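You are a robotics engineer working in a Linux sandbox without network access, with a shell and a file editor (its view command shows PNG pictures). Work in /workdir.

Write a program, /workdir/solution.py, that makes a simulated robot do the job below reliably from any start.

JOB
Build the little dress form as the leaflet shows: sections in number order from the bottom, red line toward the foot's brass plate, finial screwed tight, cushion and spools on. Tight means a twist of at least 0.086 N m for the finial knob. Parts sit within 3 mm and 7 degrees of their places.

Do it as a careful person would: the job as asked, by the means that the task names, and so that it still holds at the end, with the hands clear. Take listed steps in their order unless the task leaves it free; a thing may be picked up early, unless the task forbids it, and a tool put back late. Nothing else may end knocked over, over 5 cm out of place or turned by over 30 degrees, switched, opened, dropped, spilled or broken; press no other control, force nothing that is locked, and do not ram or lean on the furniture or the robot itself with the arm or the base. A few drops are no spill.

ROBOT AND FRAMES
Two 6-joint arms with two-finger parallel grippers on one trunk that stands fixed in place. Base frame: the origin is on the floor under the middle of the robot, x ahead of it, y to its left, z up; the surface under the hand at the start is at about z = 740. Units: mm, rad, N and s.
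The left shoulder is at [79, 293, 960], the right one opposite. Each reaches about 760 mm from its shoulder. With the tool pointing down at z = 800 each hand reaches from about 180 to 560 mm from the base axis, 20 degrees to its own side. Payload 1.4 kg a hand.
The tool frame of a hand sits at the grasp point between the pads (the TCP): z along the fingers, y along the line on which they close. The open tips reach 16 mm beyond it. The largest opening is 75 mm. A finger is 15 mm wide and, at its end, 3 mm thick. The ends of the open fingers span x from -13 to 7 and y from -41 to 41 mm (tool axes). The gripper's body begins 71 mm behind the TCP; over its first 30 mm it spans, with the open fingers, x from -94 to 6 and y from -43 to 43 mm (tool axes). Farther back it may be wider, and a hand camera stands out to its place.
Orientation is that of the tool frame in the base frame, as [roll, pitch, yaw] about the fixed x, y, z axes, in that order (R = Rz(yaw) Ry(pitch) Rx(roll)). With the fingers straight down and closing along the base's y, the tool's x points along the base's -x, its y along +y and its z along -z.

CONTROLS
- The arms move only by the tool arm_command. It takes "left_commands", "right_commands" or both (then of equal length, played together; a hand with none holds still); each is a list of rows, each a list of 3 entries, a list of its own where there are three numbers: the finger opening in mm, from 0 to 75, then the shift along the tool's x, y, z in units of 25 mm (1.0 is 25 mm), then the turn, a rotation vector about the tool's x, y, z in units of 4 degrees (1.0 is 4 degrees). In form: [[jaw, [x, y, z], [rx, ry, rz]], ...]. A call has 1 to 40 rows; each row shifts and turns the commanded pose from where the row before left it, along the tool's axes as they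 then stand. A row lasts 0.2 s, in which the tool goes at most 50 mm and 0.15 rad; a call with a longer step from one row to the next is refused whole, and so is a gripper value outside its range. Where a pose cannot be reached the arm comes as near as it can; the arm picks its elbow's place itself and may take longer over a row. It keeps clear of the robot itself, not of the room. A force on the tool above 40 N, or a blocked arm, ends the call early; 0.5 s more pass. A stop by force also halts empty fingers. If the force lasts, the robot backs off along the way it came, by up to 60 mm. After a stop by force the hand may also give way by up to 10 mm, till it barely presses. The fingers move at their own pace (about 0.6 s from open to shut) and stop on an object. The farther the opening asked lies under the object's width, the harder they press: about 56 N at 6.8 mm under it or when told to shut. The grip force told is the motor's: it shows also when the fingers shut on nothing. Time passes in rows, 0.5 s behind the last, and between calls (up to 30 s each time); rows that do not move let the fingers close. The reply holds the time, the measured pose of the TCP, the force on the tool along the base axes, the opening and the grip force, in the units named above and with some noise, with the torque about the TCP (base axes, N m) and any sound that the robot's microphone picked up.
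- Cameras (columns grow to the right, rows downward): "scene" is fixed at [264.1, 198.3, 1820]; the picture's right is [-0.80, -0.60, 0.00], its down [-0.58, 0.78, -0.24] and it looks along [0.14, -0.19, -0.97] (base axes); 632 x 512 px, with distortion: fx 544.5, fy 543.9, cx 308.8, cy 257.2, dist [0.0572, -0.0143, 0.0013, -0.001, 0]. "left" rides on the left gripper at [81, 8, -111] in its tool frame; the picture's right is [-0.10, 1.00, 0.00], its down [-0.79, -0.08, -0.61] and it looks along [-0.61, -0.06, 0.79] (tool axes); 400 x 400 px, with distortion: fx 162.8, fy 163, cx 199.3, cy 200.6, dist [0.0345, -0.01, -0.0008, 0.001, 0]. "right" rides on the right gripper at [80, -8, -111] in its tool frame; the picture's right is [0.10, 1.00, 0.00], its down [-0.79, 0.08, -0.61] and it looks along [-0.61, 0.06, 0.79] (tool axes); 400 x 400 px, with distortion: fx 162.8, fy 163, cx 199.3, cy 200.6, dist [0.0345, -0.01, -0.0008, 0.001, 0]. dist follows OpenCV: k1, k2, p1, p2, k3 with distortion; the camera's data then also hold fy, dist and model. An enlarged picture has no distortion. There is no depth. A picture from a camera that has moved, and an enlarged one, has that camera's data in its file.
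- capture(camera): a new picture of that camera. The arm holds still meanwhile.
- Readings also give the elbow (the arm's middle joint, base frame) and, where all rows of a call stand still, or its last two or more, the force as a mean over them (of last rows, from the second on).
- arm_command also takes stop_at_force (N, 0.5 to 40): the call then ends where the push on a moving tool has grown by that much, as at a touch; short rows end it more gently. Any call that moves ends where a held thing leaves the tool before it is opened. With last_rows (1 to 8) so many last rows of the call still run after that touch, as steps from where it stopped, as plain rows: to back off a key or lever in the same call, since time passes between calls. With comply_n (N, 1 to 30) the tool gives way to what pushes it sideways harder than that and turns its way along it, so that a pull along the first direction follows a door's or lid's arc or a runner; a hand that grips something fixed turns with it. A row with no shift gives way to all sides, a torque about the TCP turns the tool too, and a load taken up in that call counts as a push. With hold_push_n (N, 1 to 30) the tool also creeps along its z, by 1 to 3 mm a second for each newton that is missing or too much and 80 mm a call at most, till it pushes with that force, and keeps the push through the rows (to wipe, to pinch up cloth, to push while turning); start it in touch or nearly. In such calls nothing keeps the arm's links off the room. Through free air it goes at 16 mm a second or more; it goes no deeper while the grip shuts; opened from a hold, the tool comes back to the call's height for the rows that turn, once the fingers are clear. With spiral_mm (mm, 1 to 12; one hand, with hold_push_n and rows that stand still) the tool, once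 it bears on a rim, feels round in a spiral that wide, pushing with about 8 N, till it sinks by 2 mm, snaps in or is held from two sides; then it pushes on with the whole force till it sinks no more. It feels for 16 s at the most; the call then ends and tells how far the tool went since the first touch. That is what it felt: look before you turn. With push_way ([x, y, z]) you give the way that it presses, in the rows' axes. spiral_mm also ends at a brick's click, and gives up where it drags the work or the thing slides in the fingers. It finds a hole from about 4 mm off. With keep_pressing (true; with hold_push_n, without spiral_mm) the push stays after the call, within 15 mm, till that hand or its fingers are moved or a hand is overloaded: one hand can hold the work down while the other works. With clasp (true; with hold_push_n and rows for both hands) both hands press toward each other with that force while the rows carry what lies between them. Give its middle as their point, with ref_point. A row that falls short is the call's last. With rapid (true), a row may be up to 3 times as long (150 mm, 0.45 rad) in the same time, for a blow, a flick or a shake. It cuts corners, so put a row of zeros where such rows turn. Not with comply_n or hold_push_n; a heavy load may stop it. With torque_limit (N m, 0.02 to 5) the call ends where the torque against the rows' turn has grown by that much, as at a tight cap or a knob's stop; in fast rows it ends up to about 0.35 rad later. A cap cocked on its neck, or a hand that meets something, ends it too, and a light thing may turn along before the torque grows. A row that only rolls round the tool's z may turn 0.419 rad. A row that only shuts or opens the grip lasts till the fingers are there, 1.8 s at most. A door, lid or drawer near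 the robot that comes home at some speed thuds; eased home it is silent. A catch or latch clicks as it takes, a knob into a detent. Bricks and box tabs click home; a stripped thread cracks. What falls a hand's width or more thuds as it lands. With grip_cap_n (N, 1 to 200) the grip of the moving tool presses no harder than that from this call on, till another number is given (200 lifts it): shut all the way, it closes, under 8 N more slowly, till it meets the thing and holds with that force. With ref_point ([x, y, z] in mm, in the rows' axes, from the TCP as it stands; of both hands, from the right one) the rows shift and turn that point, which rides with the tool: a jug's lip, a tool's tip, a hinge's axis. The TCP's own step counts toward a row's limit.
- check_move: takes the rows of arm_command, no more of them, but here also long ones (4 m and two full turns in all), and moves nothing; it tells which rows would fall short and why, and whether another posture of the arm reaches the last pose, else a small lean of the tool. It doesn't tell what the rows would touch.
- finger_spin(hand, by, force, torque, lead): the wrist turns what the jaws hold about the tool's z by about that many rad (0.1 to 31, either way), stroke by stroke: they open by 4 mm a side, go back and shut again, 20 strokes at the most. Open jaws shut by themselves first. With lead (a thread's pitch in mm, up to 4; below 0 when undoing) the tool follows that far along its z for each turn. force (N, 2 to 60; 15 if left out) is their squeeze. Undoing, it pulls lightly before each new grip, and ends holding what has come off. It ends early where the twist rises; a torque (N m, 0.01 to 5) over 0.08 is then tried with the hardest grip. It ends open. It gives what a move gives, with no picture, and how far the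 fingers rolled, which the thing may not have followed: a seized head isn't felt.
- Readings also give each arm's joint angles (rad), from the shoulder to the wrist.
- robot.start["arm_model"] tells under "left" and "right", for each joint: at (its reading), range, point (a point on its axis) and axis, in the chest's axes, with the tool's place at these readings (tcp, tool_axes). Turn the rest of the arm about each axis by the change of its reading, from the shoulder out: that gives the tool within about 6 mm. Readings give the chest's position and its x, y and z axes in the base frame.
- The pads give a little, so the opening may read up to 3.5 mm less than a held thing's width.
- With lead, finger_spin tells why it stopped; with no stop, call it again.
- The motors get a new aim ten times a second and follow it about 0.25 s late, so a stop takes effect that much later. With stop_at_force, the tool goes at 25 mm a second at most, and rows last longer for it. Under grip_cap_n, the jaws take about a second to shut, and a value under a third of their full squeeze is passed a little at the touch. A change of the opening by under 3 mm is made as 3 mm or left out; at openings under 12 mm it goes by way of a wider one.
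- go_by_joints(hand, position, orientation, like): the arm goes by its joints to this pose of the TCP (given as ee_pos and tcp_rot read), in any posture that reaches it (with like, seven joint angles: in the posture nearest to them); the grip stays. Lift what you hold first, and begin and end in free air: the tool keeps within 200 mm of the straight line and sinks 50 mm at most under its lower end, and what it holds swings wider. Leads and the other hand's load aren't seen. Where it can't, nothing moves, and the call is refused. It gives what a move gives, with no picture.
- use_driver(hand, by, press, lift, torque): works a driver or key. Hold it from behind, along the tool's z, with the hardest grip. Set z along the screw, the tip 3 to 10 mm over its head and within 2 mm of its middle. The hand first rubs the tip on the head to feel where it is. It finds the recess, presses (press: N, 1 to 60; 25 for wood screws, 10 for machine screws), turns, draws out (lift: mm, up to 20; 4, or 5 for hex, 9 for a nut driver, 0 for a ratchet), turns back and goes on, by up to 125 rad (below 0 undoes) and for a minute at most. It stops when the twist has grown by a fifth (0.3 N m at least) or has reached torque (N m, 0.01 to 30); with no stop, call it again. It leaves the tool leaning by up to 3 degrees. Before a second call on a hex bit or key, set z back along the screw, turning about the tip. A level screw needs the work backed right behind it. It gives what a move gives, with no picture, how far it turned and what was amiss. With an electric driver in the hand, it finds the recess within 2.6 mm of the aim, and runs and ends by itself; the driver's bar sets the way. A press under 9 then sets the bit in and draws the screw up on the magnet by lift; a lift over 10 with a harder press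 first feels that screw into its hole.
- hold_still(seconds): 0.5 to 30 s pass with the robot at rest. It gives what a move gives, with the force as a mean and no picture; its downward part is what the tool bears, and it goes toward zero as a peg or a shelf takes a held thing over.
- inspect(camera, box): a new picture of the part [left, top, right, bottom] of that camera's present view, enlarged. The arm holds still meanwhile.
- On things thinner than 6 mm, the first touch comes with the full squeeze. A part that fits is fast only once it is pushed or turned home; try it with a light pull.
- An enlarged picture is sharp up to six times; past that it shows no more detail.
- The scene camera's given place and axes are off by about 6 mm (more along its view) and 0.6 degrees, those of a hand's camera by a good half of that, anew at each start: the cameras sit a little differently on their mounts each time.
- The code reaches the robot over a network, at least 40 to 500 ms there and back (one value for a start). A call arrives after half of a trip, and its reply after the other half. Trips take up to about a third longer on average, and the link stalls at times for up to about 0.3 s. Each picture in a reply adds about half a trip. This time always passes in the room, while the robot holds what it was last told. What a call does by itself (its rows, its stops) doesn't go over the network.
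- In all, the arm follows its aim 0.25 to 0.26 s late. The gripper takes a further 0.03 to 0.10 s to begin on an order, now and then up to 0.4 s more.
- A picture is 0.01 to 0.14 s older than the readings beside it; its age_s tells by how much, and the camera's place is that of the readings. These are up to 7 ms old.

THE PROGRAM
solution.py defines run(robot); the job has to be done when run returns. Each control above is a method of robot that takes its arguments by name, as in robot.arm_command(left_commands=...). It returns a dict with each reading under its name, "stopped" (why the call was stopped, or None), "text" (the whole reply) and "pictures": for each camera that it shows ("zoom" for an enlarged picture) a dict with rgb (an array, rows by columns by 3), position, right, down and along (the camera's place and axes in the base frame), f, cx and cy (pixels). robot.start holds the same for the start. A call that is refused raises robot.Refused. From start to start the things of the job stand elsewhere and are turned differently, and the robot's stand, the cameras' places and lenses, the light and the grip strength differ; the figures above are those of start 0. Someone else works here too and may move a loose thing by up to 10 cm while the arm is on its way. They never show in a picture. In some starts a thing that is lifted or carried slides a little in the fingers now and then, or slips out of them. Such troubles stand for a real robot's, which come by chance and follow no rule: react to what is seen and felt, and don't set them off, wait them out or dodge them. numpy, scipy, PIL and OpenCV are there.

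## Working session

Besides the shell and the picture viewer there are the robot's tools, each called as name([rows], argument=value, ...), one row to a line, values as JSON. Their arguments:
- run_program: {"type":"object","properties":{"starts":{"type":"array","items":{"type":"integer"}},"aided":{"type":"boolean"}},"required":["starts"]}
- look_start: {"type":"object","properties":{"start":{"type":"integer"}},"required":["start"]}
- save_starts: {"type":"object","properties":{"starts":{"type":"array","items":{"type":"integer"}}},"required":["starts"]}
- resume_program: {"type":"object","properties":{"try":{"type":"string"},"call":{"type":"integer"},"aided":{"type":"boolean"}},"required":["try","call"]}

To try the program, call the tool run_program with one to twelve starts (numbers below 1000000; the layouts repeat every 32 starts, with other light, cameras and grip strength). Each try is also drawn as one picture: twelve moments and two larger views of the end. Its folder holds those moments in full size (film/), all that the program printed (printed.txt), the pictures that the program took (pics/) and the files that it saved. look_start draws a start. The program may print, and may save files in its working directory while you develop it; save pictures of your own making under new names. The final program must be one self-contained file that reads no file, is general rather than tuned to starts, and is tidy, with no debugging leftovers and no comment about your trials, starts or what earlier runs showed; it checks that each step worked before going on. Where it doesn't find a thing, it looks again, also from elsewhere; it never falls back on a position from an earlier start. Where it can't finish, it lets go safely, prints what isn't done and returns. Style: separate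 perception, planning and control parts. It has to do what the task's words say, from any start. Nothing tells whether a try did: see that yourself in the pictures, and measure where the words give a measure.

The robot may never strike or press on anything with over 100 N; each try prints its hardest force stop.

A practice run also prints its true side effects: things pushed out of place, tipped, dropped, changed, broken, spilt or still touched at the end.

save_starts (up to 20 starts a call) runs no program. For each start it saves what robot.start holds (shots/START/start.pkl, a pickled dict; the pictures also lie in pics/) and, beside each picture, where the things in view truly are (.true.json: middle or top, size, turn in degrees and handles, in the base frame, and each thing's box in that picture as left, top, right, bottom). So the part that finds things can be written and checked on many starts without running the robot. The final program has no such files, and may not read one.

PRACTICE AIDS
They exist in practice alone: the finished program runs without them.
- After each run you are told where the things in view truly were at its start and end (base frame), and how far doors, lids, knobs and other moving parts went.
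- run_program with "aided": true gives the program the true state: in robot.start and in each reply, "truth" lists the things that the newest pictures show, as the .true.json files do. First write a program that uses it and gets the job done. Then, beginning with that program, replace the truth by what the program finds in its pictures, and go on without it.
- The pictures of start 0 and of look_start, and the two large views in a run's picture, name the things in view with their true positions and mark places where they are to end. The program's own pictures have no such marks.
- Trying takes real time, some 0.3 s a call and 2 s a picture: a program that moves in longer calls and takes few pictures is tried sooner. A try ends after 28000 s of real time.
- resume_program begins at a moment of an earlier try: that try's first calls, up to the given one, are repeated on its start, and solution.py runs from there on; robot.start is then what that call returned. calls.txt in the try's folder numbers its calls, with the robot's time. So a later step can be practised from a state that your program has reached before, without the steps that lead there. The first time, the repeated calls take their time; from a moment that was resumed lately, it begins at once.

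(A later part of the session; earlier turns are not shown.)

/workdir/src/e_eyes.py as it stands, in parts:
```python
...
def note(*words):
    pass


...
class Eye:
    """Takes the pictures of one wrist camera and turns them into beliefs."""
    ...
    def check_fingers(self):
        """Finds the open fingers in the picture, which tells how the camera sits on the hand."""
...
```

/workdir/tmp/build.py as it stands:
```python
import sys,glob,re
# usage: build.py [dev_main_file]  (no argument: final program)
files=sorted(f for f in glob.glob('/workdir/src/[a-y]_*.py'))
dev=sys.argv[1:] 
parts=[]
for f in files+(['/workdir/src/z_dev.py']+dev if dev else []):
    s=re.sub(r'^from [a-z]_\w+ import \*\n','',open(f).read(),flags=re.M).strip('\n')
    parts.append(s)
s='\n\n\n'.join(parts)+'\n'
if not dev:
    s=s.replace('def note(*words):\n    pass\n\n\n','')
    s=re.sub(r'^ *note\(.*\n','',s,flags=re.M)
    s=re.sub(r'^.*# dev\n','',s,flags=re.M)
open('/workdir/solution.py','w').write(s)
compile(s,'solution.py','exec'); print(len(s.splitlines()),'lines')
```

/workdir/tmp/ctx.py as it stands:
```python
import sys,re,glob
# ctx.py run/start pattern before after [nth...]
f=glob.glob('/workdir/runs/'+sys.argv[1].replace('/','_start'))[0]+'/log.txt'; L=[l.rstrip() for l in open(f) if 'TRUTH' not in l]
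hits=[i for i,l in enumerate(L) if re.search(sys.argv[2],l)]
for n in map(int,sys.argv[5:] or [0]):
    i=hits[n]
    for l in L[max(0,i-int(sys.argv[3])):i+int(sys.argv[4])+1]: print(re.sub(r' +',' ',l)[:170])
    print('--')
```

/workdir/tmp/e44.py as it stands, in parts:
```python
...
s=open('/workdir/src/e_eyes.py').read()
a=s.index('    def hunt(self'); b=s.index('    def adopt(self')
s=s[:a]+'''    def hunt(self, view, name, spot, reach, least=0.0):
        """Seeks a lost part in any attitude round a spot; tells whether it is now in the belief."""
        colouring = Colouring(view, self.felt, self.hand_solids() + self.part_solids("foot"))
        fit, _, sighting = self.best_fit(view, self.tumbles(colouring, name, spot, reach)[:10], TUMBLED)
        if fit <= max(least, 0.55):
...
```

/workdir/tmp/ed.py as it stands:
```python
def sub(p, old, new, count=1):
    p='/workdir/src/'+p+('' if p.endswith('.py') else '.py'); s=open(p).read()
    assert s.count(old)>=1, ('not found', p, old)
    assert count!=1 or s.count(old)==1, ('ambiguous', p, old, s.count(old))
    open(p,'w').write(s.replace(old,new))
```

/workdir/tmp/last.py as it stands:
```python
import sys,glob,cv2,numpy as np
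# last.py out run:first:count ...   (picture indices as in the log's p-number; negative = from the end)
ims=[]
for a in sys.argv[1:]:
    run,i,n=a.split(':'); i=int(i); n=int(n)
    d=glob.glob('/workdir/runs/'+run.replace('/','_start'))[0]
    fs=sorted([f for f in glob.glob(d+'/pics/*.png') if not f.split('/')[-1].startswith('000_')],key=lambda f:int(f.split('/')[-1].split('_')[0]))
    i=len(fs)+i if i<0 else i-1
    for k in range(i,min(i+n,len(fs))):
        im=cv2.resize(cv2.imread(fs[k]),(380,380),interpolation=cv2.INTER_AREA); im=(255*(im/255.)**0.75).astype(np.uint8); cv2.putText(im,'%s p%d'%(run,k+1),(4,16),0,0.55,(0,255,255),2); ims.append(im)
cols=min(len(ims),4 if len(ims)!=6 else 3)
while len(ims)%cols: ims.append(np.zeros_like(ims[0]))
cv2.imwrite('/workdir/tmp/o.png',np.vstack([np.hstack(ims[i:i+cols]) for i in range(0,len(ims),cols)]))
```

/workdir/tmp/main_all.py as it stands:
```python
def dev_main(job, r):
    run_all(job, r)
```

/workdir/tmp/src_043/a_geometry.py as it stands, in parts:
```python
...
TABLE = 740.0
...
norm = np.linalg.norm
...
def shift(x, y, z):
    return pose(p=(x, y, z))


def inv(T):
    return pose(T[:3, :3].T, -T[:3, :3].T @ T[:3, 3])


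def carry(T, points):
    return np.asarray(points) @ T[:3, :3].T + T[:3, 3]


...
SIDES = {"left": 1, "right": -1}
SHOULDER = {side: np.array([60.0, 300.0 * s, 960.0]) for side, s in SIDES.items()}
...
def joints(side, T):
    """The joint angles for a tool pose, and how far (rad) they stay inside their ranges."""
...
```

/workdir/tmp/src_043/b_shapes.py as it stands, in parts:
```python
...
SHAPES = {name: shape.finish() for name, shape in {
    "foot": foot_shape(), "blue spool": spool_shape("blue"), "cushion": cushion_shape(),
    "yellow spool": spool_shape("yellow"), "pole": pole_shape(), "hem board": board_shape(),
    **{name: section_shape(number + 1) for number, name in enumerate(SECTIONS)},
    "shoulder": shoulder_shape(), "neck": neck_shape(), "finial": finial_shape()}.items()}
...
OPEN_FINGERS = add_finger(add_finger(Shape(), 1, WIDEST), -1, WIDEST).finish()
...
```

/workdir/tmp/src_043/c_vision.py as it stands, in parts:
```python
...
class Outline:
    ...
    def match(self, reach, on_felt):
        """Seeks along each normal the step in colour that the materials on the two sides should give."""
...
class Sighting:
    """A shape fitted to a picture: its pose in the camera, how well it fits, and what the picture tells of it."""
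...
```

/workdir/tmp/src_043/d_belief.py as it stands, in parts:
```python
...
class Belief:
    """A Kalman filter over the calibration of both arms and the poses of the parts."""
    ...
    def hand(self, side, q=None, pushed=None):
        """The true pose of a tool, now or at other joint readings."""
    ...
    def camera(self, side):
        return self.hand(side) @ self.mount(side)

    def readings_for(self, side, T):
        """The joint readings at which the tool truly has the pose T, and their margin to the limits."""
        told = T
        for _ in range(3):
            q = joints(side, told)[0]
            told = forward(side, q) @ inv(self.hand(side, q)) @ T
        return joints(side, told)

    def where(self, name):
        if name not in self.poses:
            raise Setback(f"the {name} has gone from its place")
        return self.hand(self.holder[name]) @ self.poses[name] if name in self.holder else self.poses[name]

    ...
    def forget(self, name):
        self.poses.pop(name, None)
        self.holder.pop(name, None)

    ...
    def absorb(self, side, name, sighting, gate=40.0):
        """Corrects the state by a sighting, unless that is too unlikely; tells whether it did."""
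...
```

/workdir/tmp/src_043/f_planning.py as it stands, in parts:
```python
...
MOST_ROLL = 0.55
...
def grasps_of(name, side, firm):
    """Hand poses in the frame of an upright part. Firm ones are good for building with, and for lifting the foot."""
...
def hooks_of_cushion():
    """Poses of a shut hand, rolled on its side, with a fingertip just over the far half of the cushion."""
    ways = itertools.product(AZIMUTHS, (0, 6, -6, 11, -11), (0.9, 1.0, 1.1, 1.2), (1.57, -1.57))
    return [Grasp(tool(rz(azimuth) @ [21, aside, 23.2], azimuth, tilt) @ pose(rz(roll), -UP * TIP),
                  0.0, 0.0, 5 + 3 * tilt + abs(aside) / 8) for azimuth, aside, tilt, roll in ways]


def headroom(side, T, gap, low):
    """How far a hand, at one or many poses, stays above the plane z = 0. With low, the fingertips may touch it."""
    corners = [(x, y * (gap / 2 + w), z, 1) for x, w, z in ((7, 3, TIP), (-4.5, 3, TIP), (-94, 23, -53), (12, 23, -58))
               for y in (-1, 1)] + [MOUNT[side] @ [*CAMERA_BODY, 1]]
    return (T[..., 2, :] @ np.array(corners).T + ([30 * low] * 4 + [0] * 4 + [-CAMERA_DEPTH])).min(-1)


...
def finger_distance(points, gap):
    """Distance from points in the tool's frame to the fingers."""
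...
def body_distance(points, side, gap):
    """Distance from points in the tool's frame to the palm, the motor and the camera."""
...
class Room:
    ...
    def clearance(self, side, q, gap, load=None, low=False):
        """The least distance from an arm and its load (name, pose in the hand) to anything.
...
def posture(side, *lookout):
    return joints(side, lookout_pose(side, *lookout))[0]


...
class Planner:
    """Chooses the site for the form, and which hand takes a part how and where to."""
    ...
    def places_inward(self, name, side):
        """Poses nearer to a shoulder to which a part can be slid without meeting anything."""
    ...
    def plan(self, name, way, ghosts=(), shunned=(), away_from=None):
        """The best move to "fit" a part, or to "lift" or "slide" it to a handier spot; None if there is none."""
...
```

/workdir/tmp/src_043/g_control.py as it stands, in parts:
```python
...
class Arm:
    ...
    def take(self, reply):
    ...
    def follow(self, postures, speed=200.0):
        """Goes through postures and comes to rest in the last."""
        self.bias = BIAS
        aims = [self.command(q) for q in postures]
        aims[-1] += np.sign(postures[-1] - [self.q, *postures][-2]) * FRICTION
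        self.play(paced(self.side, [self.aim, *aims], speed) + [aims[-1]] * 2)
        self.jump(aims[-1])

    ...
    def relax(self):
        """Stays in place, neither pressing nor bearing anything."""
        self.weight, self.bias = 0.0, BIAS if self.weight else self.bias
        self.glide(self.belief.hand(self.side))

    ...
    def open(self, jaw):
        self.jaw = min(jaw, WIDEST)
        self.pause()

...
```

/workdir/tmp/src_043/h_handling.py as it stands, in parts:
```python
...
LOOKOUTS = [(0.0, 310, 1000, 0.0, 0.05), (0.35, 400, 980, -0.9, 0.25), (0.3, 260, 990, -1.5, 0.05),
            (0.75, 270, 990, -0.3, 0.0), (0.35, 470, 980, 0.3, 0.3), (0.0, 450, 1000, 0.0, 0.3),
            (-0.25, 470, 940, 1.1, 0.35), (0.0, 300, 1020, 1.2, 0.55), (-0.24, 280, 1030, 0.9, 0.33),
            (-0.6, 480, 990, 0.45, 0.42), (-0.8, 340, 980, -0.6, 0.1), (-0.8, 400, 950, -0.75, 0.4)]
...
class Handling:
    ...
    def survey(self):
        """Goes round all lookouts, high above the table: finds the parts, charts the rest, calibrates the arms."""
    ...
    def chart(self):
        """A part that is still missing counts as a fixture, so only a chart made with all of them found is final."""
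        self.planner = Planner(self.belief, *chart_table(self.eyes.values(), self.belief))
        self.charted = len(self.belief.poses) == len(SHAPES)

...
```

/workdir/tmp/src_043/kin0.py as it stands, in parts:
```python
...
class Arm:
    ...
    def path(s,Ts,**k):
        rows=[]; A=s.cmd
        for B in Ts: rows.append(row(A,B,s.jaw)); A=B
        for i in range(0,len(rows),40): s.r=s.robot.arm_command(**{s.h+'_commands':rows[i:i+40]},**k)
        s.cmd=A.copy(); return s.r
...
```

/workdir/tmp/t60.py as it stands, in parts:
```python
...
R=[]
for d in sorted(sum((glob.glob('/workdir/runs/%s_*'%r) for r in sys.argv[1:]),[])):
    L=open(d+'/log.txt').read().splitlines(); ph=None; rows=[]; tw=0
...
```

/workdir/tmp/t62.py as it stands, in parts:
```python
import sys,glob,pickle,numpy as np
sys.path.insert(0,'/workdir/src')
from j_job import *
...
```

View /workdir/tmp/o.png

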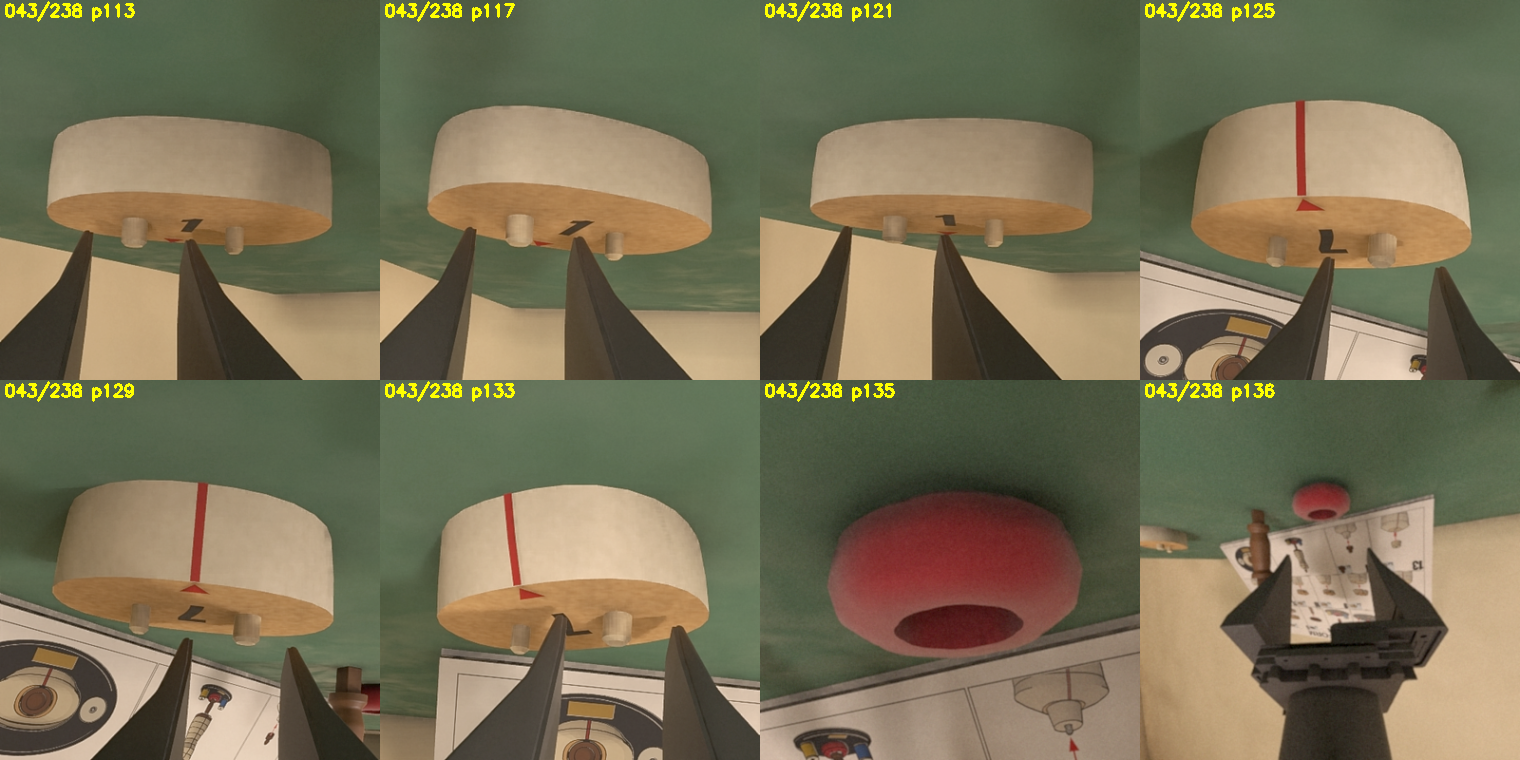

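```bash
cd /workdir && grep  "fingers [lr]" runs/03[5-9]_*/log.txt runs/04[0-3]_*/log.txt | awk '{split($6,a,"="); if (a[2]<0.9) print $1,$2,$5,$6,$7,$9; n++} END {print n}' | cut -c1-100; grep -n "^class Sighting" -A75 src/c_vision.py; cat tmp/ov.py | head -30
```

```text
runs/039_start128/log.txt:[c5 p1 left q=0.56 n=59 True
runs/043_start238/log.txt:[c93 p58 right q=0.66 n=81 chi=3
runs/043_start238/log.txt:[c100 p63 right q=0.58 n=68 chi=2
248
163:class Sighting:
164-    """A shape fitted to a picture: its pose in the camera, how well it fits, and what the picture tells of it."""
165-
166-    def __init__(self, view, shape, guess, doubt, others, on_felt, slack, start=None):
167-        """The guess has the covariance doubt; the edges are sought up to slack mm from the start."""
168-        self.shape, self.pose = shape, guess if start is None else start
169-        self.quality = self.support = self.marked = 0.0
170-        self.pixel = pixel = max(carry(guess, shape.middle)[2], 30) / view.focal[0]
171-        trust = np.linalg.inv(doubt + np.diag([0.01] * 3 + [1e-6] * 3))
172-        coarse = max(slack / pixel / 5, 1)
173-        for factor, reach in ((coarse, 5), (coarse, 3), (coarse ** 0.5, 3), (1, 2)):
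174-            outline = Outline(view.shrunk(factor), shape, self.pose, others, reach, on_felt)
175-            if len(outline.points) < 12:
176-                return
177-            for scale in (reach / 2, reach / 4, 0.6):
178-                errors, slopes = outline.errors(self.pose)
179-                weights = outline.strength / (1 + (errors / scale) ** 2) ** 2
180-                weighted = slopes.T * weights / (0.25 * max(1, weights.sum() / 80))
181-                self.information, pull = weighted @ slopes, weighted @ errors
182-                step = np.linalg.solve(self.information + trust, pull + trust @ twist(inv(self.pose) @ guess))
183-                self.pose, self.pull = self.pose @ nudge(step), pull - self.information @ step
184-        close = abs(outline.errors(self.pose)[0]) < max(0.7, shape.tolerance / pixel)
185-        met = close * np.minimum(2 * outline.strength, 1)
186-        self.support = outline.contrast @ met
187-        self.quality = self.support / outline.contrast.sum()
188-        marks = np.isin(outline.sides, [MATERIAL["red"], MATERIAL["brass"]]).any(0)
189-        self.marked = met[marks].sum() / (marks.sum() + 1)
190-        self.outline = outline  # dev
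191-
192-    def measurement(self, expected):
193-        """The twist from an expected pose to the seen one, and its covariance."""
194-        noise = np.linalg.inv(self.information + np.diag([1e-4] * 3 + [1e-1] * 3))
195-        middle = carry(self.pose, self.shape.middle)
196-        ray = middle @ self.pose[:3, :3]
197-        relative = 0.5 * self.pixel / self.shape.size
198-        bias = np.diag([(0.2 * self.pixel + 0.04) ** 2] * 3 + [(1.5 * relative + 0.002) ** 2] * 3)
199-        bias[:3, :3] += np.outer(ray, ray) * (relative + 0.001) ** 2
200-        lever = adjoint(shift(*self.shape.middle))
201-        return twist(inv(expected) @ self.pose) + noise @ self.pull, noise + lever @ bias @ lever.T
202-
203-
204-def felt_share(features):
205-    """How surely each pixel is felt, from its colour features next to the felt's. Shade is warmer than full light."""
206-    tint = features[..., 1:] - np.clip(-features[..., :1], 0, 1) * np.float32([0.09, -0.2])
207-    return 1 / (1 + np.exp(np.clip((norm(tint, axis=-1) - 0.19) / 0.025, -20, 20)))
208-
209-
210-def hull_of(mask):
211-    """The convex hull of a mask without its specks."""
212-    points = cv2.findNonZero(ndimage.binary_opening(mask, iterations=2).astype(np.uint8))
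213-    hull = np.zeros(mask.shape, np.uint8)
214-    return (hull if points is None else cv2.fillConvexPoly(hull, cv2.convexHull(points), 1)) > 0
215-
216-
217-class Colouring:
218-    """How well each pixel of a picture suits each material; rates poses of a shape by that."""
219-
220-    def __init__(self, view, felt, hidden, behind=(), table_only=True):
221-        """Hidden solids count neither way, and with table_only nor does what shows beyond the felt's edge.
222-
223-        Solids that may lie behind the shape claim the pixels that suit them.
224-        """
225-        self.view = view = view.shrunk(view.focal[0] / 260)
226-        features = colour_features(cv2.GaussianBlur(view.image, (0, 0), 0.6)) - felt
227-        bare = felt_share(features)
228-        spread = 0.11 + 0.12 * norm(PALETTE[:, 1:], axis=1)
229-        distance = ((features - PALETTE[:, None, None]) / np.column_stack([spread * 0 + 0.55, spread, spread])
230-                    [:, None, None]) ** 2
231-        maps = (1 - bare) * (0.1 + 0.9 * np.exp(-0.5 * distance.sum(3)))
232-        rows, columns = np.nonzero(view.silhouette(behind))
233-        if len(rows):
234-            expected = cast(view.rays(np.column_stack([columns, rows])), behind)[1]
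235-            maps[:, rows, columns] -= maps[expected, rows, columns] * (expected >= 0)
236-        maps -= bare
237-        maps[MATERIAL["felt"]] = 0
238-        if table_only:
import sys,glob,cv2,pickle,numpy as np
# ov.py run/start:pic[:name] ...  overlay of the fitted outlines (green good, red off, blue weak)
ims=[]
for a in sys.argv[1:]:
    run,i,*nm=a.split(':'); i=int(i)
    d=glob.glob('/workdir/runs/'+run.replace('/','_start'))[0]
    fs=sorted([f for f in glob.glob(d+'/pics/*.png') if not f.split('/')[-1].startswith('000_')],key=lambda f:int(f.split('/')[-1].split('_')[0]))
    im=cv2.imread(fs[i-1]); s=500/im.shape[1]; im=cv2.resize(im,None,fx=s,fy=s,interpolation=cv2.INTER_CUBIC); im=(255*(im/255.)**0.75).astype(np.uint8)
    seen=set()
    for p,kind,name,px,e,st in pickle.load(open(d+'/log_marks.pkl','rb')):
        if p==i and (not nm or nm[0] in name) and name not in seen:
            seen.add(name)
            for (u,v),ee,ss in zip(px.astype(float),e,st): cv2.circle(im,(int((u+.5)*s),int((v+.5)*s)),1,(255,80,0) if ss<.25 else (0,255,0) if abs(ee)<1.4 else (0,0,255),-1)
    cv2.putText(im,'%s p%d'%(run,i),(4,16),0,0.55,(0,255,255),2); ims.append(im[:500,:500])
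cols=min(len(ims),3)
while len(ims)%cols: ims.append(np.zeros_like(ims[0]))
cv2.imwrite('/workdir/tmp/o.png',np.vstack([np.hstack(ims[i:i+cols]) for i in range(0,len(ims),cols)]))
```

```bash
cd /workdir && python3 tmp/ov.py 043/238:58 043/238:63 039/128:1
```

```text
(no output)
```

View /workdir/tmp/o.png

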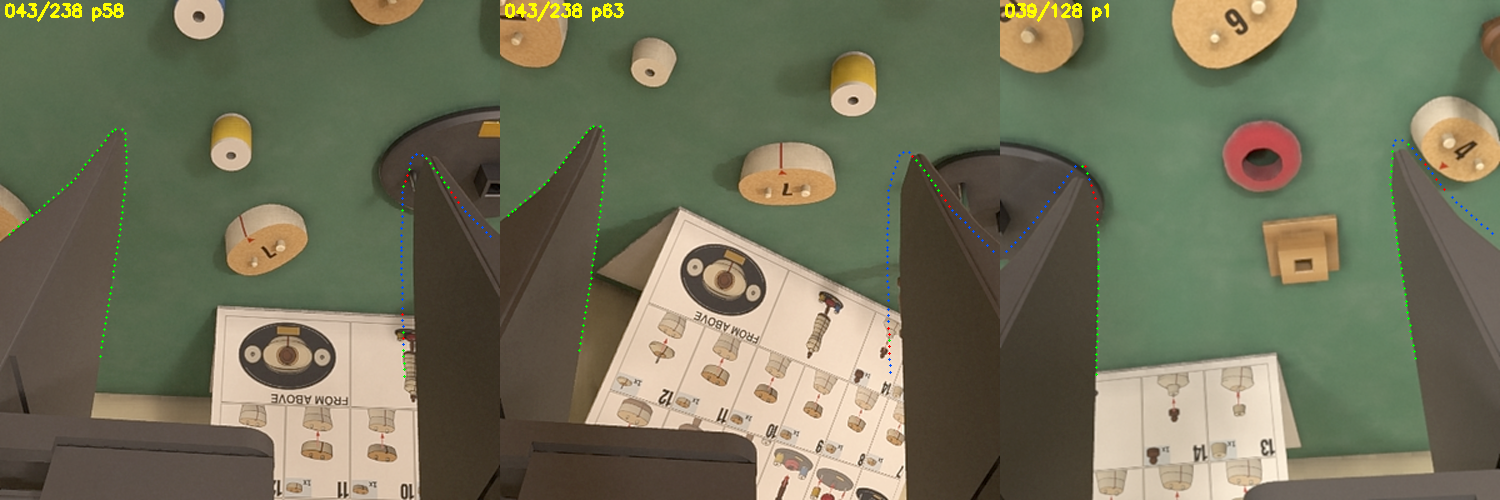

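```bash
cd /workdir && cat > tmp/ck.py <<'EOF'
import sys,glob,pickle,numpy as np
sys.path.insert(0,'/workdir/src')
from j_job import *
import f_planning
np.set_printoptions(precision=2,suppress=True,linewidth=200)
def load(a,pat,n=0):
    d=glob.glob('/workdir/runs/'+a.replace('/','_start'))[0]
    st=pickle.load(open(sorted(glob.glob(d+'/ck_*'+pat+'*'))[n],'rb'))
    b=Belief(); b.__dict__.update(st['belief'])
    p=Planner.__new__(Planner); p.__dict__.update(st['planner']); p.belief=b
    return b,p,st
EOF
cat > tmp/t63.py <<'EOF'
from ck import *
b,p,st=load('043/238','add_cushion')
now=b.where('cushion'); print(now[:3,3])
room=p.room('cushion')
for side in SIDES:
    print(side,'inward',len(p.places_inward('cushion',side)))
    for kind,gs in (('hook',hooks_of_cushion()),('lift',grasps_of('cushion',side,False))):
        out=[]
        for g in gs:
            T=now@g.hand
            if joints(side,shift(*(SHOULDER[side]-now[:3,3])*[.02,.02,0])@T)[1]>0:
                pts=carry(inv(g.hand),SHAPES['cushion'].skin)
                own=min(finger_distance(pts,g.opening).min()-0.5+5*abs(T[2,1]),body_distance(pts,side,g.opening).min()-5)
                ms=[b.readings_for(side,shift(0,0,h)@T)[1] for h in (0,22,45)]
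                cl=[room.clearance(side,b.readings_for(side,shift(0,0,h)@T)[0],g.opening,low=True) for h in (0,22,45)]
                out.append((min(ms),own,ms,cl,math.acos(-T[2,2]),b.readings_for(side,T)[0][2]))
        out.sort(key=lambda o:-o[0]); print(kind,len(out))
        for o in out[:5]: print('  own %.1f'%o[1],np.array(o[2]),np.array(o[3]),'tilt %.2f q3 %.2f'%o[4:])
EOF
cd tmp && python3 t63.py; cd ..; grep -h "plan cushion" runs/03[5-9]_start{14,46,78,110,142,174}/log.txt 2>/dev/null | head
```

```text
[722.7   19.76 739.85]
left inward 14
hook 153
  own 5.0 [0.42 0.42 0.42] [-10.31  -1.66   6.64] tilt 1.20 q3 -0.63
  own 5.0 [0.41 0.41 0.41] [-6.37 -0.89 10.77] tilt 1.20 q3 -0.64
  own 5.0 [0.41 0.41 0.41] [-1.79  2.52 16.28] tilt 1.20 q3 -0.66
  own 5.1 [0.41 0.46 0.5 ] [ 3.64 21.39 27.62] tilt 1.20 q3 -0.74
  own 5.0 [0.41 0.41 0.41] [ 3.73  8.1  21.86] tilt 1.20 q3 -0.67
lift 16
  own 9.1 [0.   0.03 0.01] [ 4.37 25.21 34.96] tilt 0.92 q3 -1.15
  own 9.4 [0.01 0.03 0.  ] [ 8.37 28.08 34.83] tilt 0.92 q3 -1.14
  own 8.2 [-0.18 -0.18 -0.18] [-15.93  -7.18  -0.22] tilt 0.92 q3 -1.33
  own 9.1 [-0.18 -0.18 -0.18] [-17.58  -8.83  -2.  ] tilt 0.92 q3 -1.33
  own 9.1 [-0.18 -0.18 -0.18] [11.24 26.88 36.53] tilt 0.87 q3 -1.33
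right inward 15
hook 100
  own 5.0 [0.05 0.16 0.23] [26.62 31.17 31.37] tilt 1.20 q3 -1.10
  own 5.0 [-0.    0.13  0.2 ] [26.78 31.89 32.09] tilt 1.20 q3 -1.15
  own 5.0 [-0.02  0.12  0.2 ] [26.62 31.75 31.65] tilt 1.20 q3 -1.17
  own 5.0 [-0.04  0.11  0.19] [26.8  39.77 39.86] tilt 1.20 q3 -1.19
  own 5.0 [-0.11  0.09  0.17] [26.79 36.77 36.97] tilt 1.20 q3 -1.26
lift 0
```

```bash
cd /workdir && python3 tmp/ctx.py 043/224 "force on the tool" 16 12 0 | cut -c1-150; python3 tmp/ctx.py 043/224 "pole doesn't" 10 8 0 | cut -c1-150
```

```text
[c127 p63 t144] measure section 3 q=0.89 n=149 px=1.04 True 0.64 chi=1
[c127 p63 t144] measure cushion q=0.36 n=17 px=1.93 False 0.74 chi=1
[c127 p63 t144] measure yellow spool q=0.65 n=26 px=2.21 True 0.69 chi=0
[c127 p63 t144] measure finial q=0.86 n=18 px=2.34 True 0.64 chi=1
[c128 p63 t149] settle [ 0.8 -2.7 -1.9]
[c129 p63 t153] settle [1. 1. 1.5]
[c131 p64 t154] measure hem board q=0.93 n=369 px=0.23 True 1.62 chi=2
[c131 p64 t154] at [-0.3 0.8 -0.4]
[c132 p64 t157] gripped hem board gap 55.20 width 56.00 force [ 0.9 -0.6 3. ] moved [-1.3 1.5 -0.3]
[c134 p65 t158] measure hem board q=0.86 n=324 px=0.23 True 4.19 chi=1
[c134 p65 t158] lifted hem board gap 55.20 force [-0.3 0.2 -1.5] moved [ 1.4 -0.1 -0.4 -0.3 -0.2 0.1]
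[c137 p66 t165] measure section 1 q=0.82 n=100 px=1.29 True 1.65 chi=1
[c137 p66 t165] measure finial q=0.83 n=24 px=2.10 True 1.30 chi=1
[c138 p67 t165] measure hem board q=0.87 n=329 px=0.23 True 2.99 chi=0
[c139 p67 t169] settle [-0.2 -1.1 0.3]
[c142 p67 t173] down [-0. 0.7 -1.1] [-1. 0.3 6.4]
[c143 p67 t174] STOPPED arm_command stopped in row 1 (right hand): the force on the tool passed its limit at 40 N (the readings are from after the sto
[c143 p67 t174] SETBACK stopped in row 1 (right hand): the force on the tool passed its limit at 40 N (the readings are from after the stop); the comm
[c144 p67 t175] DROPPED hem board
[c146 p68 t177] measure section 1 q=0.85 n=102 px=1.35 True 1.45 chi=1
[c146 p68 t177] measure finial q=0.96 n=27 px=2.18 True 1.19 chi=1
[c147 p69 t177] spot [ 495. -420. 750.] 29.22076
[c147 p69 t177] identify hem board 1.14 r0.00 | hem board 0.66 r0.00
[c147 p69 t177] ===== stage section 3
[c147 p69 t177] plan section 3 lift right 4.80 0.38 0.00
[c147 p69 t177] plan section 3 slide None inf None None
[c150 p70 t183] measure section 3 q=0.93 n=373 px=0.27 True 3.00 chi=2
[c151 p71 t183] measure shoulder q=0.82 n=149 px=0.83 True 1.20 chi=1
[c151 p71 t183] measure section 2 q=0.63 n=30 px=2.61 True 1.01 chi=2
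--
[c395 p149 t646] measure hem board q=0.93 n=369 px=0.27 True 1.51 chi=2
[c395 p149 t646] at [ 0.4 -1.6 -0.2]
[c396 p149 t648] gripped hem board gap 55.20 width 56.00 force [ 0.5 -0.3 2.5] moved [-1. 0.6 0.7]
[c398 p150 t650] measure hem board q=0.89 n=339 px=0.27 True 4.19 chi=1
[c398 p150 t650] lifted hem board gap 55.20 force [ 2.1 -0.4 -1.2] moved [ 0.9 -0.1 1.1 -0.1 -0.2 -0.1]
[c401 p151 t657] measure hem board q=0.90 n=330 px=0.26 True 3.00 chi=0
[c402 p152 t657] measure hem board q=0.90 n=331 px=0.27 True 1.10 chi=0
[c402 p152 t657] measure pole q=0.33 n=20 px=0.37 False 2.74 chi=0
[c402 p152 t657] measure pole q=0.31 n=19 px=0.37 False 6.49 chi=0
[c402 p152 t657] measure pole q=0.36 n=22 px=0.37 False 16.73 chi=0
[c402 p152 t657] SETBACK the pole doesn't show where it should
[c405 p153 t660] measure foot q=0.80 n=90 px=1.65 True 1.90 chi=3
[c406 p154 t660] measure hem board q=0.87 n=325 px=0.26 True 5.93 chi=0
[c409 p155 t669] measure shoulder q=0.79 n=88 px=1.11 True 1.40 chi=3
[c409 p155 t669] measure neck q=0.94 n=102 px=0.65 True 0.68 chi=1
[c410 p156 t669] measure hem board q=0.93 n=356 px=0.26 True 3.00 chi=0
[c411 p156 t674] settle [-0.2 1.4 -0.4]
[c412 p156 t675] down [-1. 1.3 -0.4] [-0.1 -1.6 3.4]
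[c415 p157 t678] measure hem board q=0.97 n=382 px=0.29 True 4.06 chi=3
--
```

```bash
cd /workdir && cat > tmp/t64.py <<'EOF'
import pickle,sys,numpy as np,glob
np.set_printoptions(precision=1,suppress=True,linewidth=200)
L=pickle.load(open(glob.glob('/workdir/runs/'+sys.argv[1].replace('/','_start'))[0]+'/log.pkl','rb')); s=sys.argv[2]
for i in range(int(sys.argv[3]),int(sys.argv[4])+1):
    n,k,r=L[i]
    if s+'_ee_pos' not in r: print(i,n); continue
    rows=k.get(s+'_commands',[])
    print(i,n,len(rows),'jaw',rows and rows[0][0],'sum',np.sum([x[1] for x in rows],0)*25 if rows else '','t %.1f'%r['time'],np.array(r[s+'_ee_pos']),'F',np.array(r[s+'_force']),'gap',r[s+'_finger_gap'],'gf',r[s+'_grasp_force'],{a:b for a,b in k.items() if 'command' not in a and a in('grip_cap_n',)})
print(L[int(sys.argv[5])][2]['text'][:900])
EOF
python3 tmp/t64.py 043/224 right 138 145 143; python3 tmp/last.py 043/224:67:3 043/224:152:1
```

```text
138 inspect
139 arm_command 19 jaw 0.0 sum [-0.1 -3.1  6.3] t 169.4 [ 469.8 -421.9  766.6] F [ 0.5  0.7 -0.7] gap 55.2 gf 15.5 {}
140 arm_command 5 jaw 0.0 sum [10.8  0.  17.8] t 171.0 [ 470.6 -423.   757. ] F [-0.2  0.   2.3] gap 55.2 gf 14.7 {}
141 arm_command 2 jaw 0.0 sum [1.9 3.3 4.6] t 171.9 [ 471.1 -421.7  756.7] F [-0.2 -0.3  5.8] gap 55.2 gf 15.3 {}
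142 arm_command 2 jaw 0.0 sum [ 3.1 -1.2  3.5] t 172.9 [ 470.5 -423.1  756.4] F [-1.   0.3  6.4] gap 55.2 gf 15.0 {}
143 arm_command 3 jaw 69.2 sum [0. 0. 0.] t 173.8 [ 471.8 -422.3  753.8] F [-1.2 -0.4  1. ] gap 69.2 gf 0.0 {}
144 arm_command 3 jaw 69.2 sum [0. 0. 0.] t 174.9 [ 471.9 -422.3  753.7] F [-1.2  0.1  1. ] gap 69.2 gf 0.1 {}
145 arm_command 6 jaw 69.2 sum [-22.1  -4.3 -49.5] t 176.7 [ 471.6 -422.6  797.3] F [-0.6 -0.1 -0.3] gap 69.2 gf 0.0 {}
time: 173.8
left_ee_pos: [247.2, 429.1, 1001.5]
left_tcp_rot: [3.14, 0.209, -2.536]
left_force: [-0.5, -1.1, -0.1]
left_mean force: [0.43, 0.25, 0.31]
left_torque: [0.0, 0.0, 0.03]
left_finger_gap: 75.0
left_grasp_force: 0.0
left_joint angles: [-0.602, -0.19, 0.0, 1.897, 1.227, 1.574, 0.003]
left_elbow: [34.8, 283.1, 1219.1]
right_ee_pos: [471.8, -422.3, 753.8]
right_tcp_rot: [-3.107, 0.326, -3.054]
right_force: [-1.2, -0.4, 1.0]
right_mean force: [-1.9, 0.09, 7.21]
right_torque: [0.04, -0.03, 0.01]
right_finger_gap: 69.2
right_grasp_force: 0.0
right_joint angles: [-0.286, 0.74, 0.0, 1.754, 0.328, 1.485, -0.354]
right_elbow: [250.0, -355.9, 1155.0]
right joints allow a turn about the tool's z of: [2.443, -1.745]
chest position: [0.1, -0.0, 960.1]
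chest axes: [[1.0, 0.0, 0.0], [0.0, 1.0, 0.0], [0.0, 0.0, 1.0]]
stops so far: 1, the hardest at 40 N
stopped in row 1 (right hand): the force o
```

View /workdir/tmp/o.png

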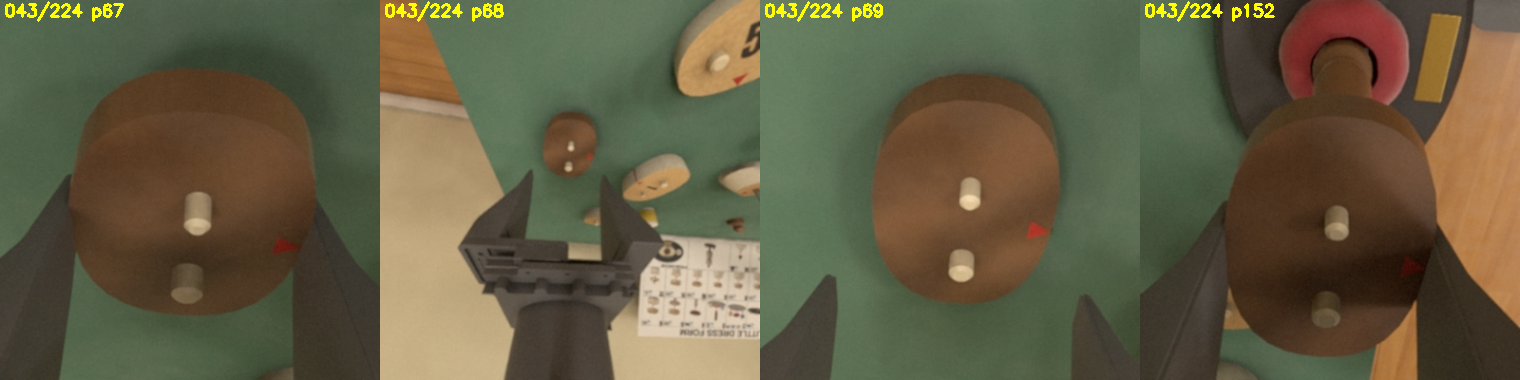

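```bash
cd /workdir && cat tmp/replay.py; ls runs | awk -F_ '{print $1}' | uniq -c | tail -12 | tr '\n' ' '
```

```text
"""offline replay of a recorded try from a checkpoint:  from replay import *; job,r=load('024/10',380,src)"""
import sys,os,glob,pickle,numpy as np,cv2
class Done(BaseException): pass
class Stub:
    class Refused(Exception): pass
    def __init__(s,d,call,stop=10**9):
        s.L=pickle.load(open(d+'/log.pkl','rb')); s.i=call; s.stop=stop
        s.fs=sorted([f for f in glob.glob(d+'/pics/*.png') if not f.split('/')[-1].startswith('000_')],key=lambda f:int(f.split('/')[-1].split('_')[0]))
        s.p=sum(1 for n,k,r in s.L[1:call+1] if r.get('pictures'))
        s.start=pickle.load(open('/workdir/shots/0/start.pkl','rb'))
        for c,p in s.L[0][2]['pictures'].items(): s.start['pictures'][c].update({k:v for k,v in p.items() if k!='rgb'})
        s.start.update({k:v for k,v in s.L[0][2].items() if k!='pictures'})
    def __getattr__(s,name):
        if name.startswith('__'): raise AttributeError(name)
        def call(**k):
            s.i+=1
            if s.i>=len(s.L) or s.i>s.stop: raise Done('end')
            n,kk,r=s.L[s.i]
            if n!=name: raise Done('diverged at %d: %s vs %s'%(s.i,n,name))
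            if r.get('pictures'):
                for c in r['pictures']: r['pictures'][c]['rgb']=cv2.imread(s.fs[s.p])[:,:,::-1].copy()
                s.p+=1
            return r
        return call
def load(run,call,src='/workdir/src',stop=10**9,quiet=False):
    sys.path.insert(0,src)
    import z_dev as Z
    d='/workdir/runs/'+run.replace('/','_start')
    cks=sorted(f for f in glob.glob(d+'/ck_*') if int(f.split('ck_')[1][:4])<=call)
    n=int(cks[-1].split('ck_')[1][:4]) if cks else 0
    stub=Stub(d,n,stop); r=Z.Dev(stub); r.n=n; r.pic=stub.p
    Z.DEV.update(robot=r,out=open('/dev/null','w') if quiet else sys.stdout)
    for m in list(sys.modules.values()):
        if (getattr(m,'__file__','') or '').startswith(src) and hasattr(m,'note'): m.note=Z._note
    job=Z.DEV['job']=Z.Job(r)
    if cks: Z.restore(job,cks[-1])
    return job,r,Z
def go(job,survey=False):
    try:
        if survey: job.survey()
        job.work()
    except Done as e: print('DONE',e)
      1 032       1 033       1 034       1 035       1 036       6 037       8 038      12 039       1 040      12 041      12 042      12 043 
```

```bash
cd /workdir/tmp && cat > t65.py <<'EOF'
import sys,glob
from replay import *
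runs=[d.split('/')[-1].replace('_start','/') for r in sys.argv[1:] for d in sorted(glob.glob('/workdir/runs/%s_*'%r))]
for run in runs:
    job,r,Z=load(run,0,stop=11,quiet=True)
    out=[]
    orig=Z.Eye.adopt
    def adopt(self,name,s,lean_allowed=False):
        ok=orig(self,name,s,lean_allowed); out.append('%s q%.2f chi%.0f'%(name.replace('section ','s')[:6],s.quality,self.belief.surprise)); return ok
    Z.Eye.adopt=adopt
    try: job.survey()
    except Done: pass
    Z.Eye.adopt=orig
    print(run,' | '.join(out),flush=True)
EOF
(python3 t65.py 043 > a.txt &  python3 t65.py 042 > b.txt; wait); cat a.txt b.txt
```

```text
043/224 s6 q0.94 chi0 | s2 q0.96 chi0 | cushio q0.90 chi1 | pole q0.71 chi0
043/226 s2 q0.89 chi0 | should q0.91 chi0 | hem bo q0.96 chi0 | cushio q0.89 chi1
043/227 s6 q0.92 chi0 | s2 q0.90 chi0
043/229 s6 q0.89 chi1 | s4 q0.95 chi0
043/231 s2 q0.92 chi0 | s6 q0.93 chi0 | cushio q0.85 chi0
043/233 finial q0.81 chi24
043/234 s6 q0.91 chi1 | s2 q0.92 chi0
043/236 s6 q0.87 chi2 | should q0.92 chi0 | s2 q0.95 chi0
043/238 s6 q0.97 chi2 | s4 q0.86 chi0 | should q0.92 chi0
043/240 pole q0.76 chi4 | foot q0.77 chi0
043/242 s6 q0.95 chi1 | s4 q0.91 chi0 | should q0.92 chi0
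043/243 s6 q0.93 chi2 | s4 q0.94 chi3 | s2 q0.89 chi1 | should q0.91 chi1
042/33 s6 q0.88 chi2 | s2 q0.92 chi0 | pole q0.87 chi0 | hem bo q0.94 chi0
042/36 s6 q0.94 chi0 | s4 q0.87 chi1 | s2 q0.77 chi0
042/38 s6 q0.90 chi0 | s2 q0.92 chi0 | s4 q0.94 chi0 | cushio q0.88 chi1
042/40 s2 q0.87 chi0 | s4 q0.93 chi0
042/43 s6 q0.94 chi2 | s4 q0.95 chi3 | s2 q0.91 chi1
042/45 s2 q0.93 chi1 | s6 q0.92 chi0 | hem bo q0.94 chi0 | foot q0.67 chi2
042/47 s6 q0.79 chi0 | s4 q0.93 chi12
042/49 s2 q0.92 chi3 | should q0.88 chi0 | cushio q0.86 chi0 | pole q0.77 chi0 | hem bo q0.88 chi1
042/55 s6 q0.95 chi0 | should q0.96 chi0 | pole q0.73 chi0
042/57 s6 q0.86 chi1 | s4 q0.89 chi0
042/58 s6 q0.94 chi5 | should q0.92 chi0 | s2 q0.93 chi1
042/87 s6 q0.95 chi0 | should q0.96 chi1 | pole q0.67 chi0 | foot q0.68 chi1
```

```bash
cd /workdir/tmp && sed -e 's/stop=11/stop=140/' -e "s/out.append('%s q%.2f chi%.0f'%(name.replace('section ','s')\[:6\],s.quality,self.belief.surprise))/out.append('%s%s %.0f'%(self.side[0].upper(),name.replace('section ','s')[:4],self.belief.surprise) if self.belief.surprise>4 else '.')/" -e "s/' | '/' '/" t65.py > t66.py && (python3 t66.py 043 > a.txt &  python3 t66.py 042 > b.txt; wait); cat a.txt b.txt | cut -c1-200
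```

```text
043/224 . . . . . . . . . . . . . . . .
043/226 . . . . . . . . . . . . . . . .
043/227 . . . . . . . . . . . . . . . .
043/229 . . . . . . . . . . . . . . . .
043/231 . . . . . . . . . . . . . . . .
043/233 Lfini 24 Lcush 8 Lcush 37 Ls4 124 . Ls5 23 Lyell 12 Lshou 17 Lneck 13 Lblue 13 Rs1 6 . . . .
043/234 . . . . . . . . . . . . . . . .
043/236 . . . . . . . . . . . . . . . .
043/238 . . . . . . . Lcush 6 . . . . . . Rs5 9 .
043/240 Lpole 4 . . . . . Lcush 5 . . . . . . . . .
043/242 . . . . . . . . . . . . . . . .
043/243 . . . . . . . . . . . . . . . .
042/33 . . . . . . . . . . . . . . . .
042/36 . . . . . . . . . . . . . . . .
042/38 . . . . . . . . . . . . . . . .
042/40 . . . . . . . . . . . . . . . .
042/43 . . . . . . . . . . . . . . . .
042/45 . . . . . . . . . . . . . . . .
042/47 . Ls4 12 Lcush 5 Ls2 5 Lfoot 5 . . . . . . . . . . .
042/49 . . . . . . . . . . . . . . . .
042/55 . . . . . . . . . . . . . . . .
042/57 . . . . . . . . . . . . . . . .
042/58 Ls6 5 . . . . . . . . . . . . . . .
042/87 . . . . . . . . . . . . . . . .
```

```bash
cd /workdir/tmp && cat > e60.py <<'EOF'
from ed import sub
sub('f_planning', '''        possible = (headroom(side, hands, width + 12, low=True) > 3) & (abs(hands[:, 2, 1]) < MOST_ROLL)
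''', '''        level = (abs(hands[:, 2, 1]) < MOST_ROLL) | (width == 0)
        possible = level & (headroom(side, hands, width + 12, low=True) > 3)
''')
sub('f_planning', '''    def room(self, *left_out, ghosts=()):
''', '''    def amend_chart(self):
        """A charted thing in the middle of which a part turns out to stand was that part."""
        for name in self.belief.poses:
            x, y, z = self.belief.where(name)[:3, 3]
            distances = norm(self.fixtures[:, :2] - [x, y], axis=1)
            if z < TABLE + 3 and distances.min() < 4:
                self.fixtures = self.fixtures[distances > SHAPES[name].radius + 15]

    def room(self, *left_out, ghosts=()):
''')
sub('j_job', '''            self.chart()
        fallen''', '''            self.chart()
        self.planner.amend_chart()
        fallen''')
sub('e_eyes', '''        """Finds the open fingers in the picture, which tells how the camera sits on the hand."""
''', '''        """Seeks the open fingers in the picture, which tell how the camera sits; tells whether both showed plainly."""
''')
sub('e_eyes', '''        sighting = Sighting(view, OPEN_FINGERS, seen, doubt, palm, False, slack)
        if sighting.quality > 0.45:
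            self.belief.absorb(self.side, None, sighting)
        note("fingers", self.side, sighting)
''', '''        sighting = max((Sighting(view, OPEN_FINGERS, seen, doubt, palm, False, slack, shift(0, 0, depth) @ seen)
                        for depth in (0, -6, 6)), key=lambda sighting: sighting.quality)
        note("fingers", self.side, sighting)
        return sighting.quality > 0.88 and self.belief.absorb(self.side, None, sighting)
''')
sub('h_handling', '''            for number, lookout in enumerate(LOOKOUTS):
                arm.follow([posture(side, *lookout)])
                if number < 2:
                    self.eyes[side].check_fingers()
''', '''            checks = 0
            for lookout in LOOKOUTS:
                arm.follow([posture(side, *lookout)])
                if checks < 2:
                    checks += self.eyes[side].check_fingers()
''')
sub('h_handling', '''        if arm.weight:
            arm.relax()
        if arm.gap > 1.5:''', '''        arm.relax()
        if arm.gap > 1.5:''')
sub('e_eyes', '''        """Places and half widths of things on the felt that no known part explains, nearest first."""
''', '''        """Places and half widths of things on the felt that no known part explains.

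        Large and near ones come first: they are hard to mistake, and they calibrate the arm for the others.
        """
''')
sub('e_eyes', '''key=lambda item: norm(item[0] - camera[:3, 3]))''', '''key=lambda item: (item[1] < 18, norm(item[0] - camera[:3, 3])))''')
sub('e_eyes', '''        if not self.belief.absorb(self.side, name, sighting):
            self.belief.forget(name)''', '''        if not self.belief.absorb(self.side, name, sighting, 40.0 if lean_allowed else 20.0):
            self.belief.forget(name)''')
EOF
python3 e60.py && tail -12 ../src/e_eyes.py && cat > t67.py <<'EOF'
# fingers check offline on the first finger picture of each arm
import sys,glob,re
from replay import *
import numpy as np
res=[]
for d in sorted(sum((glob.glob('/workdir/runs/%s_*'%r) for r in sys.argv[1:]),[])):
    run=d.split('/')[-1].replace('_start','/')
    for side in ('left','right'):
        calls=[int(m[1]) for l in open(d+'/log.txt') for m in [re.match(r'\[c(\d+) .*fingers '+side,l)] if m]
        for c in calls[:2]:
            job,r,Z=load(run,0,quiet=True)
            st=r.robot; st.i=c-1; st.p=sum(1 for n,k,q in st.L[1:c] if q.get('pictures'))
            job.arms[side].take(st.L[c-1][2]); job.arms[side].steady=lambda:None
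            got=[]; import e_eyes; e_eyes.note=lambda *w: got.append(w[-1].quality)
            ok=job.eyes[side].check_fingers(); res.append(got[0])
            if got[0]<0.93 or not ok or '238' in run: print(run,side,c,ok,'%.2f'%got[0],job.belief.arm[side][Z.SEAT]*[1,1,1,1e3,1e3,1e3])
print(len(res),np.percentile(res,[0,5,25,50]))
EOF
(python3 t67.py 043 039 > a.txt &  python3 t67.py 042 041 > b.txt; wait); cat a.txt b.txt | cut -c1-200; python3 - <<'EOF'
from ck import *
b,p,st=load('043/238','add_cushion')
m=p.plan('cushion','slide'); print(m and (m.side,m.cost,m.target[:3,3]))
b,p,st=load('043/233','add_section4')
print(p.plan('section 4','fit') is None,len(p.fixtures)); p.amend_chart(); m=p.plan('section 4','fit'); print(len(p.fixtures),m and m.cost)
EOF
```

```text
    for name, T in belief.poses.items():
        cells = np.column_stack(cells_of(carry(T, SHAPES[name].vertices))[::-1])
        cv2.fillConvexPoly(taken, cv2.convexHull(cells.astype(np.int32)), 1)
    blocked = (foreign | ~watched) & ~clear[0] & ~ndimage.binary_dilation(taken, iterations=6)
    blocked = ndimage.binary_opening(blocked & (ndimage.binary_erosion(top, iterations=4) | (MAP_POINTS[..., 0] > 480)))
    heights = np.array(levels)[clear.argmax(0)] * blocked
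    points = []
    for height in range(4, 250, 8):
        solid = heights > height
        rim = solid & ~(ndimage.binary_erosion(solid, border_value=1) & (heights > height + 8))
        points.append(MAP_POINTS[rim][::2 if height < 60 else 5] + UP * height)
    return top & ~blocked, np.vstack(points)
039/128 left 5 False 0.56 [0. 0. 0. 0. 0. 0.]
043/238 left 5 True 0.97 [ 1.3  0.2 -3.2  3.   0.2 -2.5]
043/238 left 18 True 1.00 [ 1.4 -0.1 -3.2  1.6 -0.3 -2.5]
043/238 right 93 True 0.94 [-4.3 -0.1  2.7  5.1 -3.4 -0.1]
043/238 right 100 True 0.94 [-4.2 -0.2  2.7  5.  -3.8  0.1]
96 [0.6 1.  1.  1. ]
042/45 left 25 True 0.92 [-2.4 -1.9  0.5  4.1  1.  -1.7]
042/57 right 90 True 0.92 [ 1.7 -2.2  4.9 -0.1 -0.3  2.3]
96 [0.9 0.9 1.  1. ]
('left', np.float64(12.205920098231912), array([639.8 ,  54.81, 739.85]))
True 30363
29957 3.529287799495222
```

```bash
cd /workdir && python3 tmp/build.py tmp/main_all.py && cp -r src tmp/src_044
```

```text
2652 lines
```

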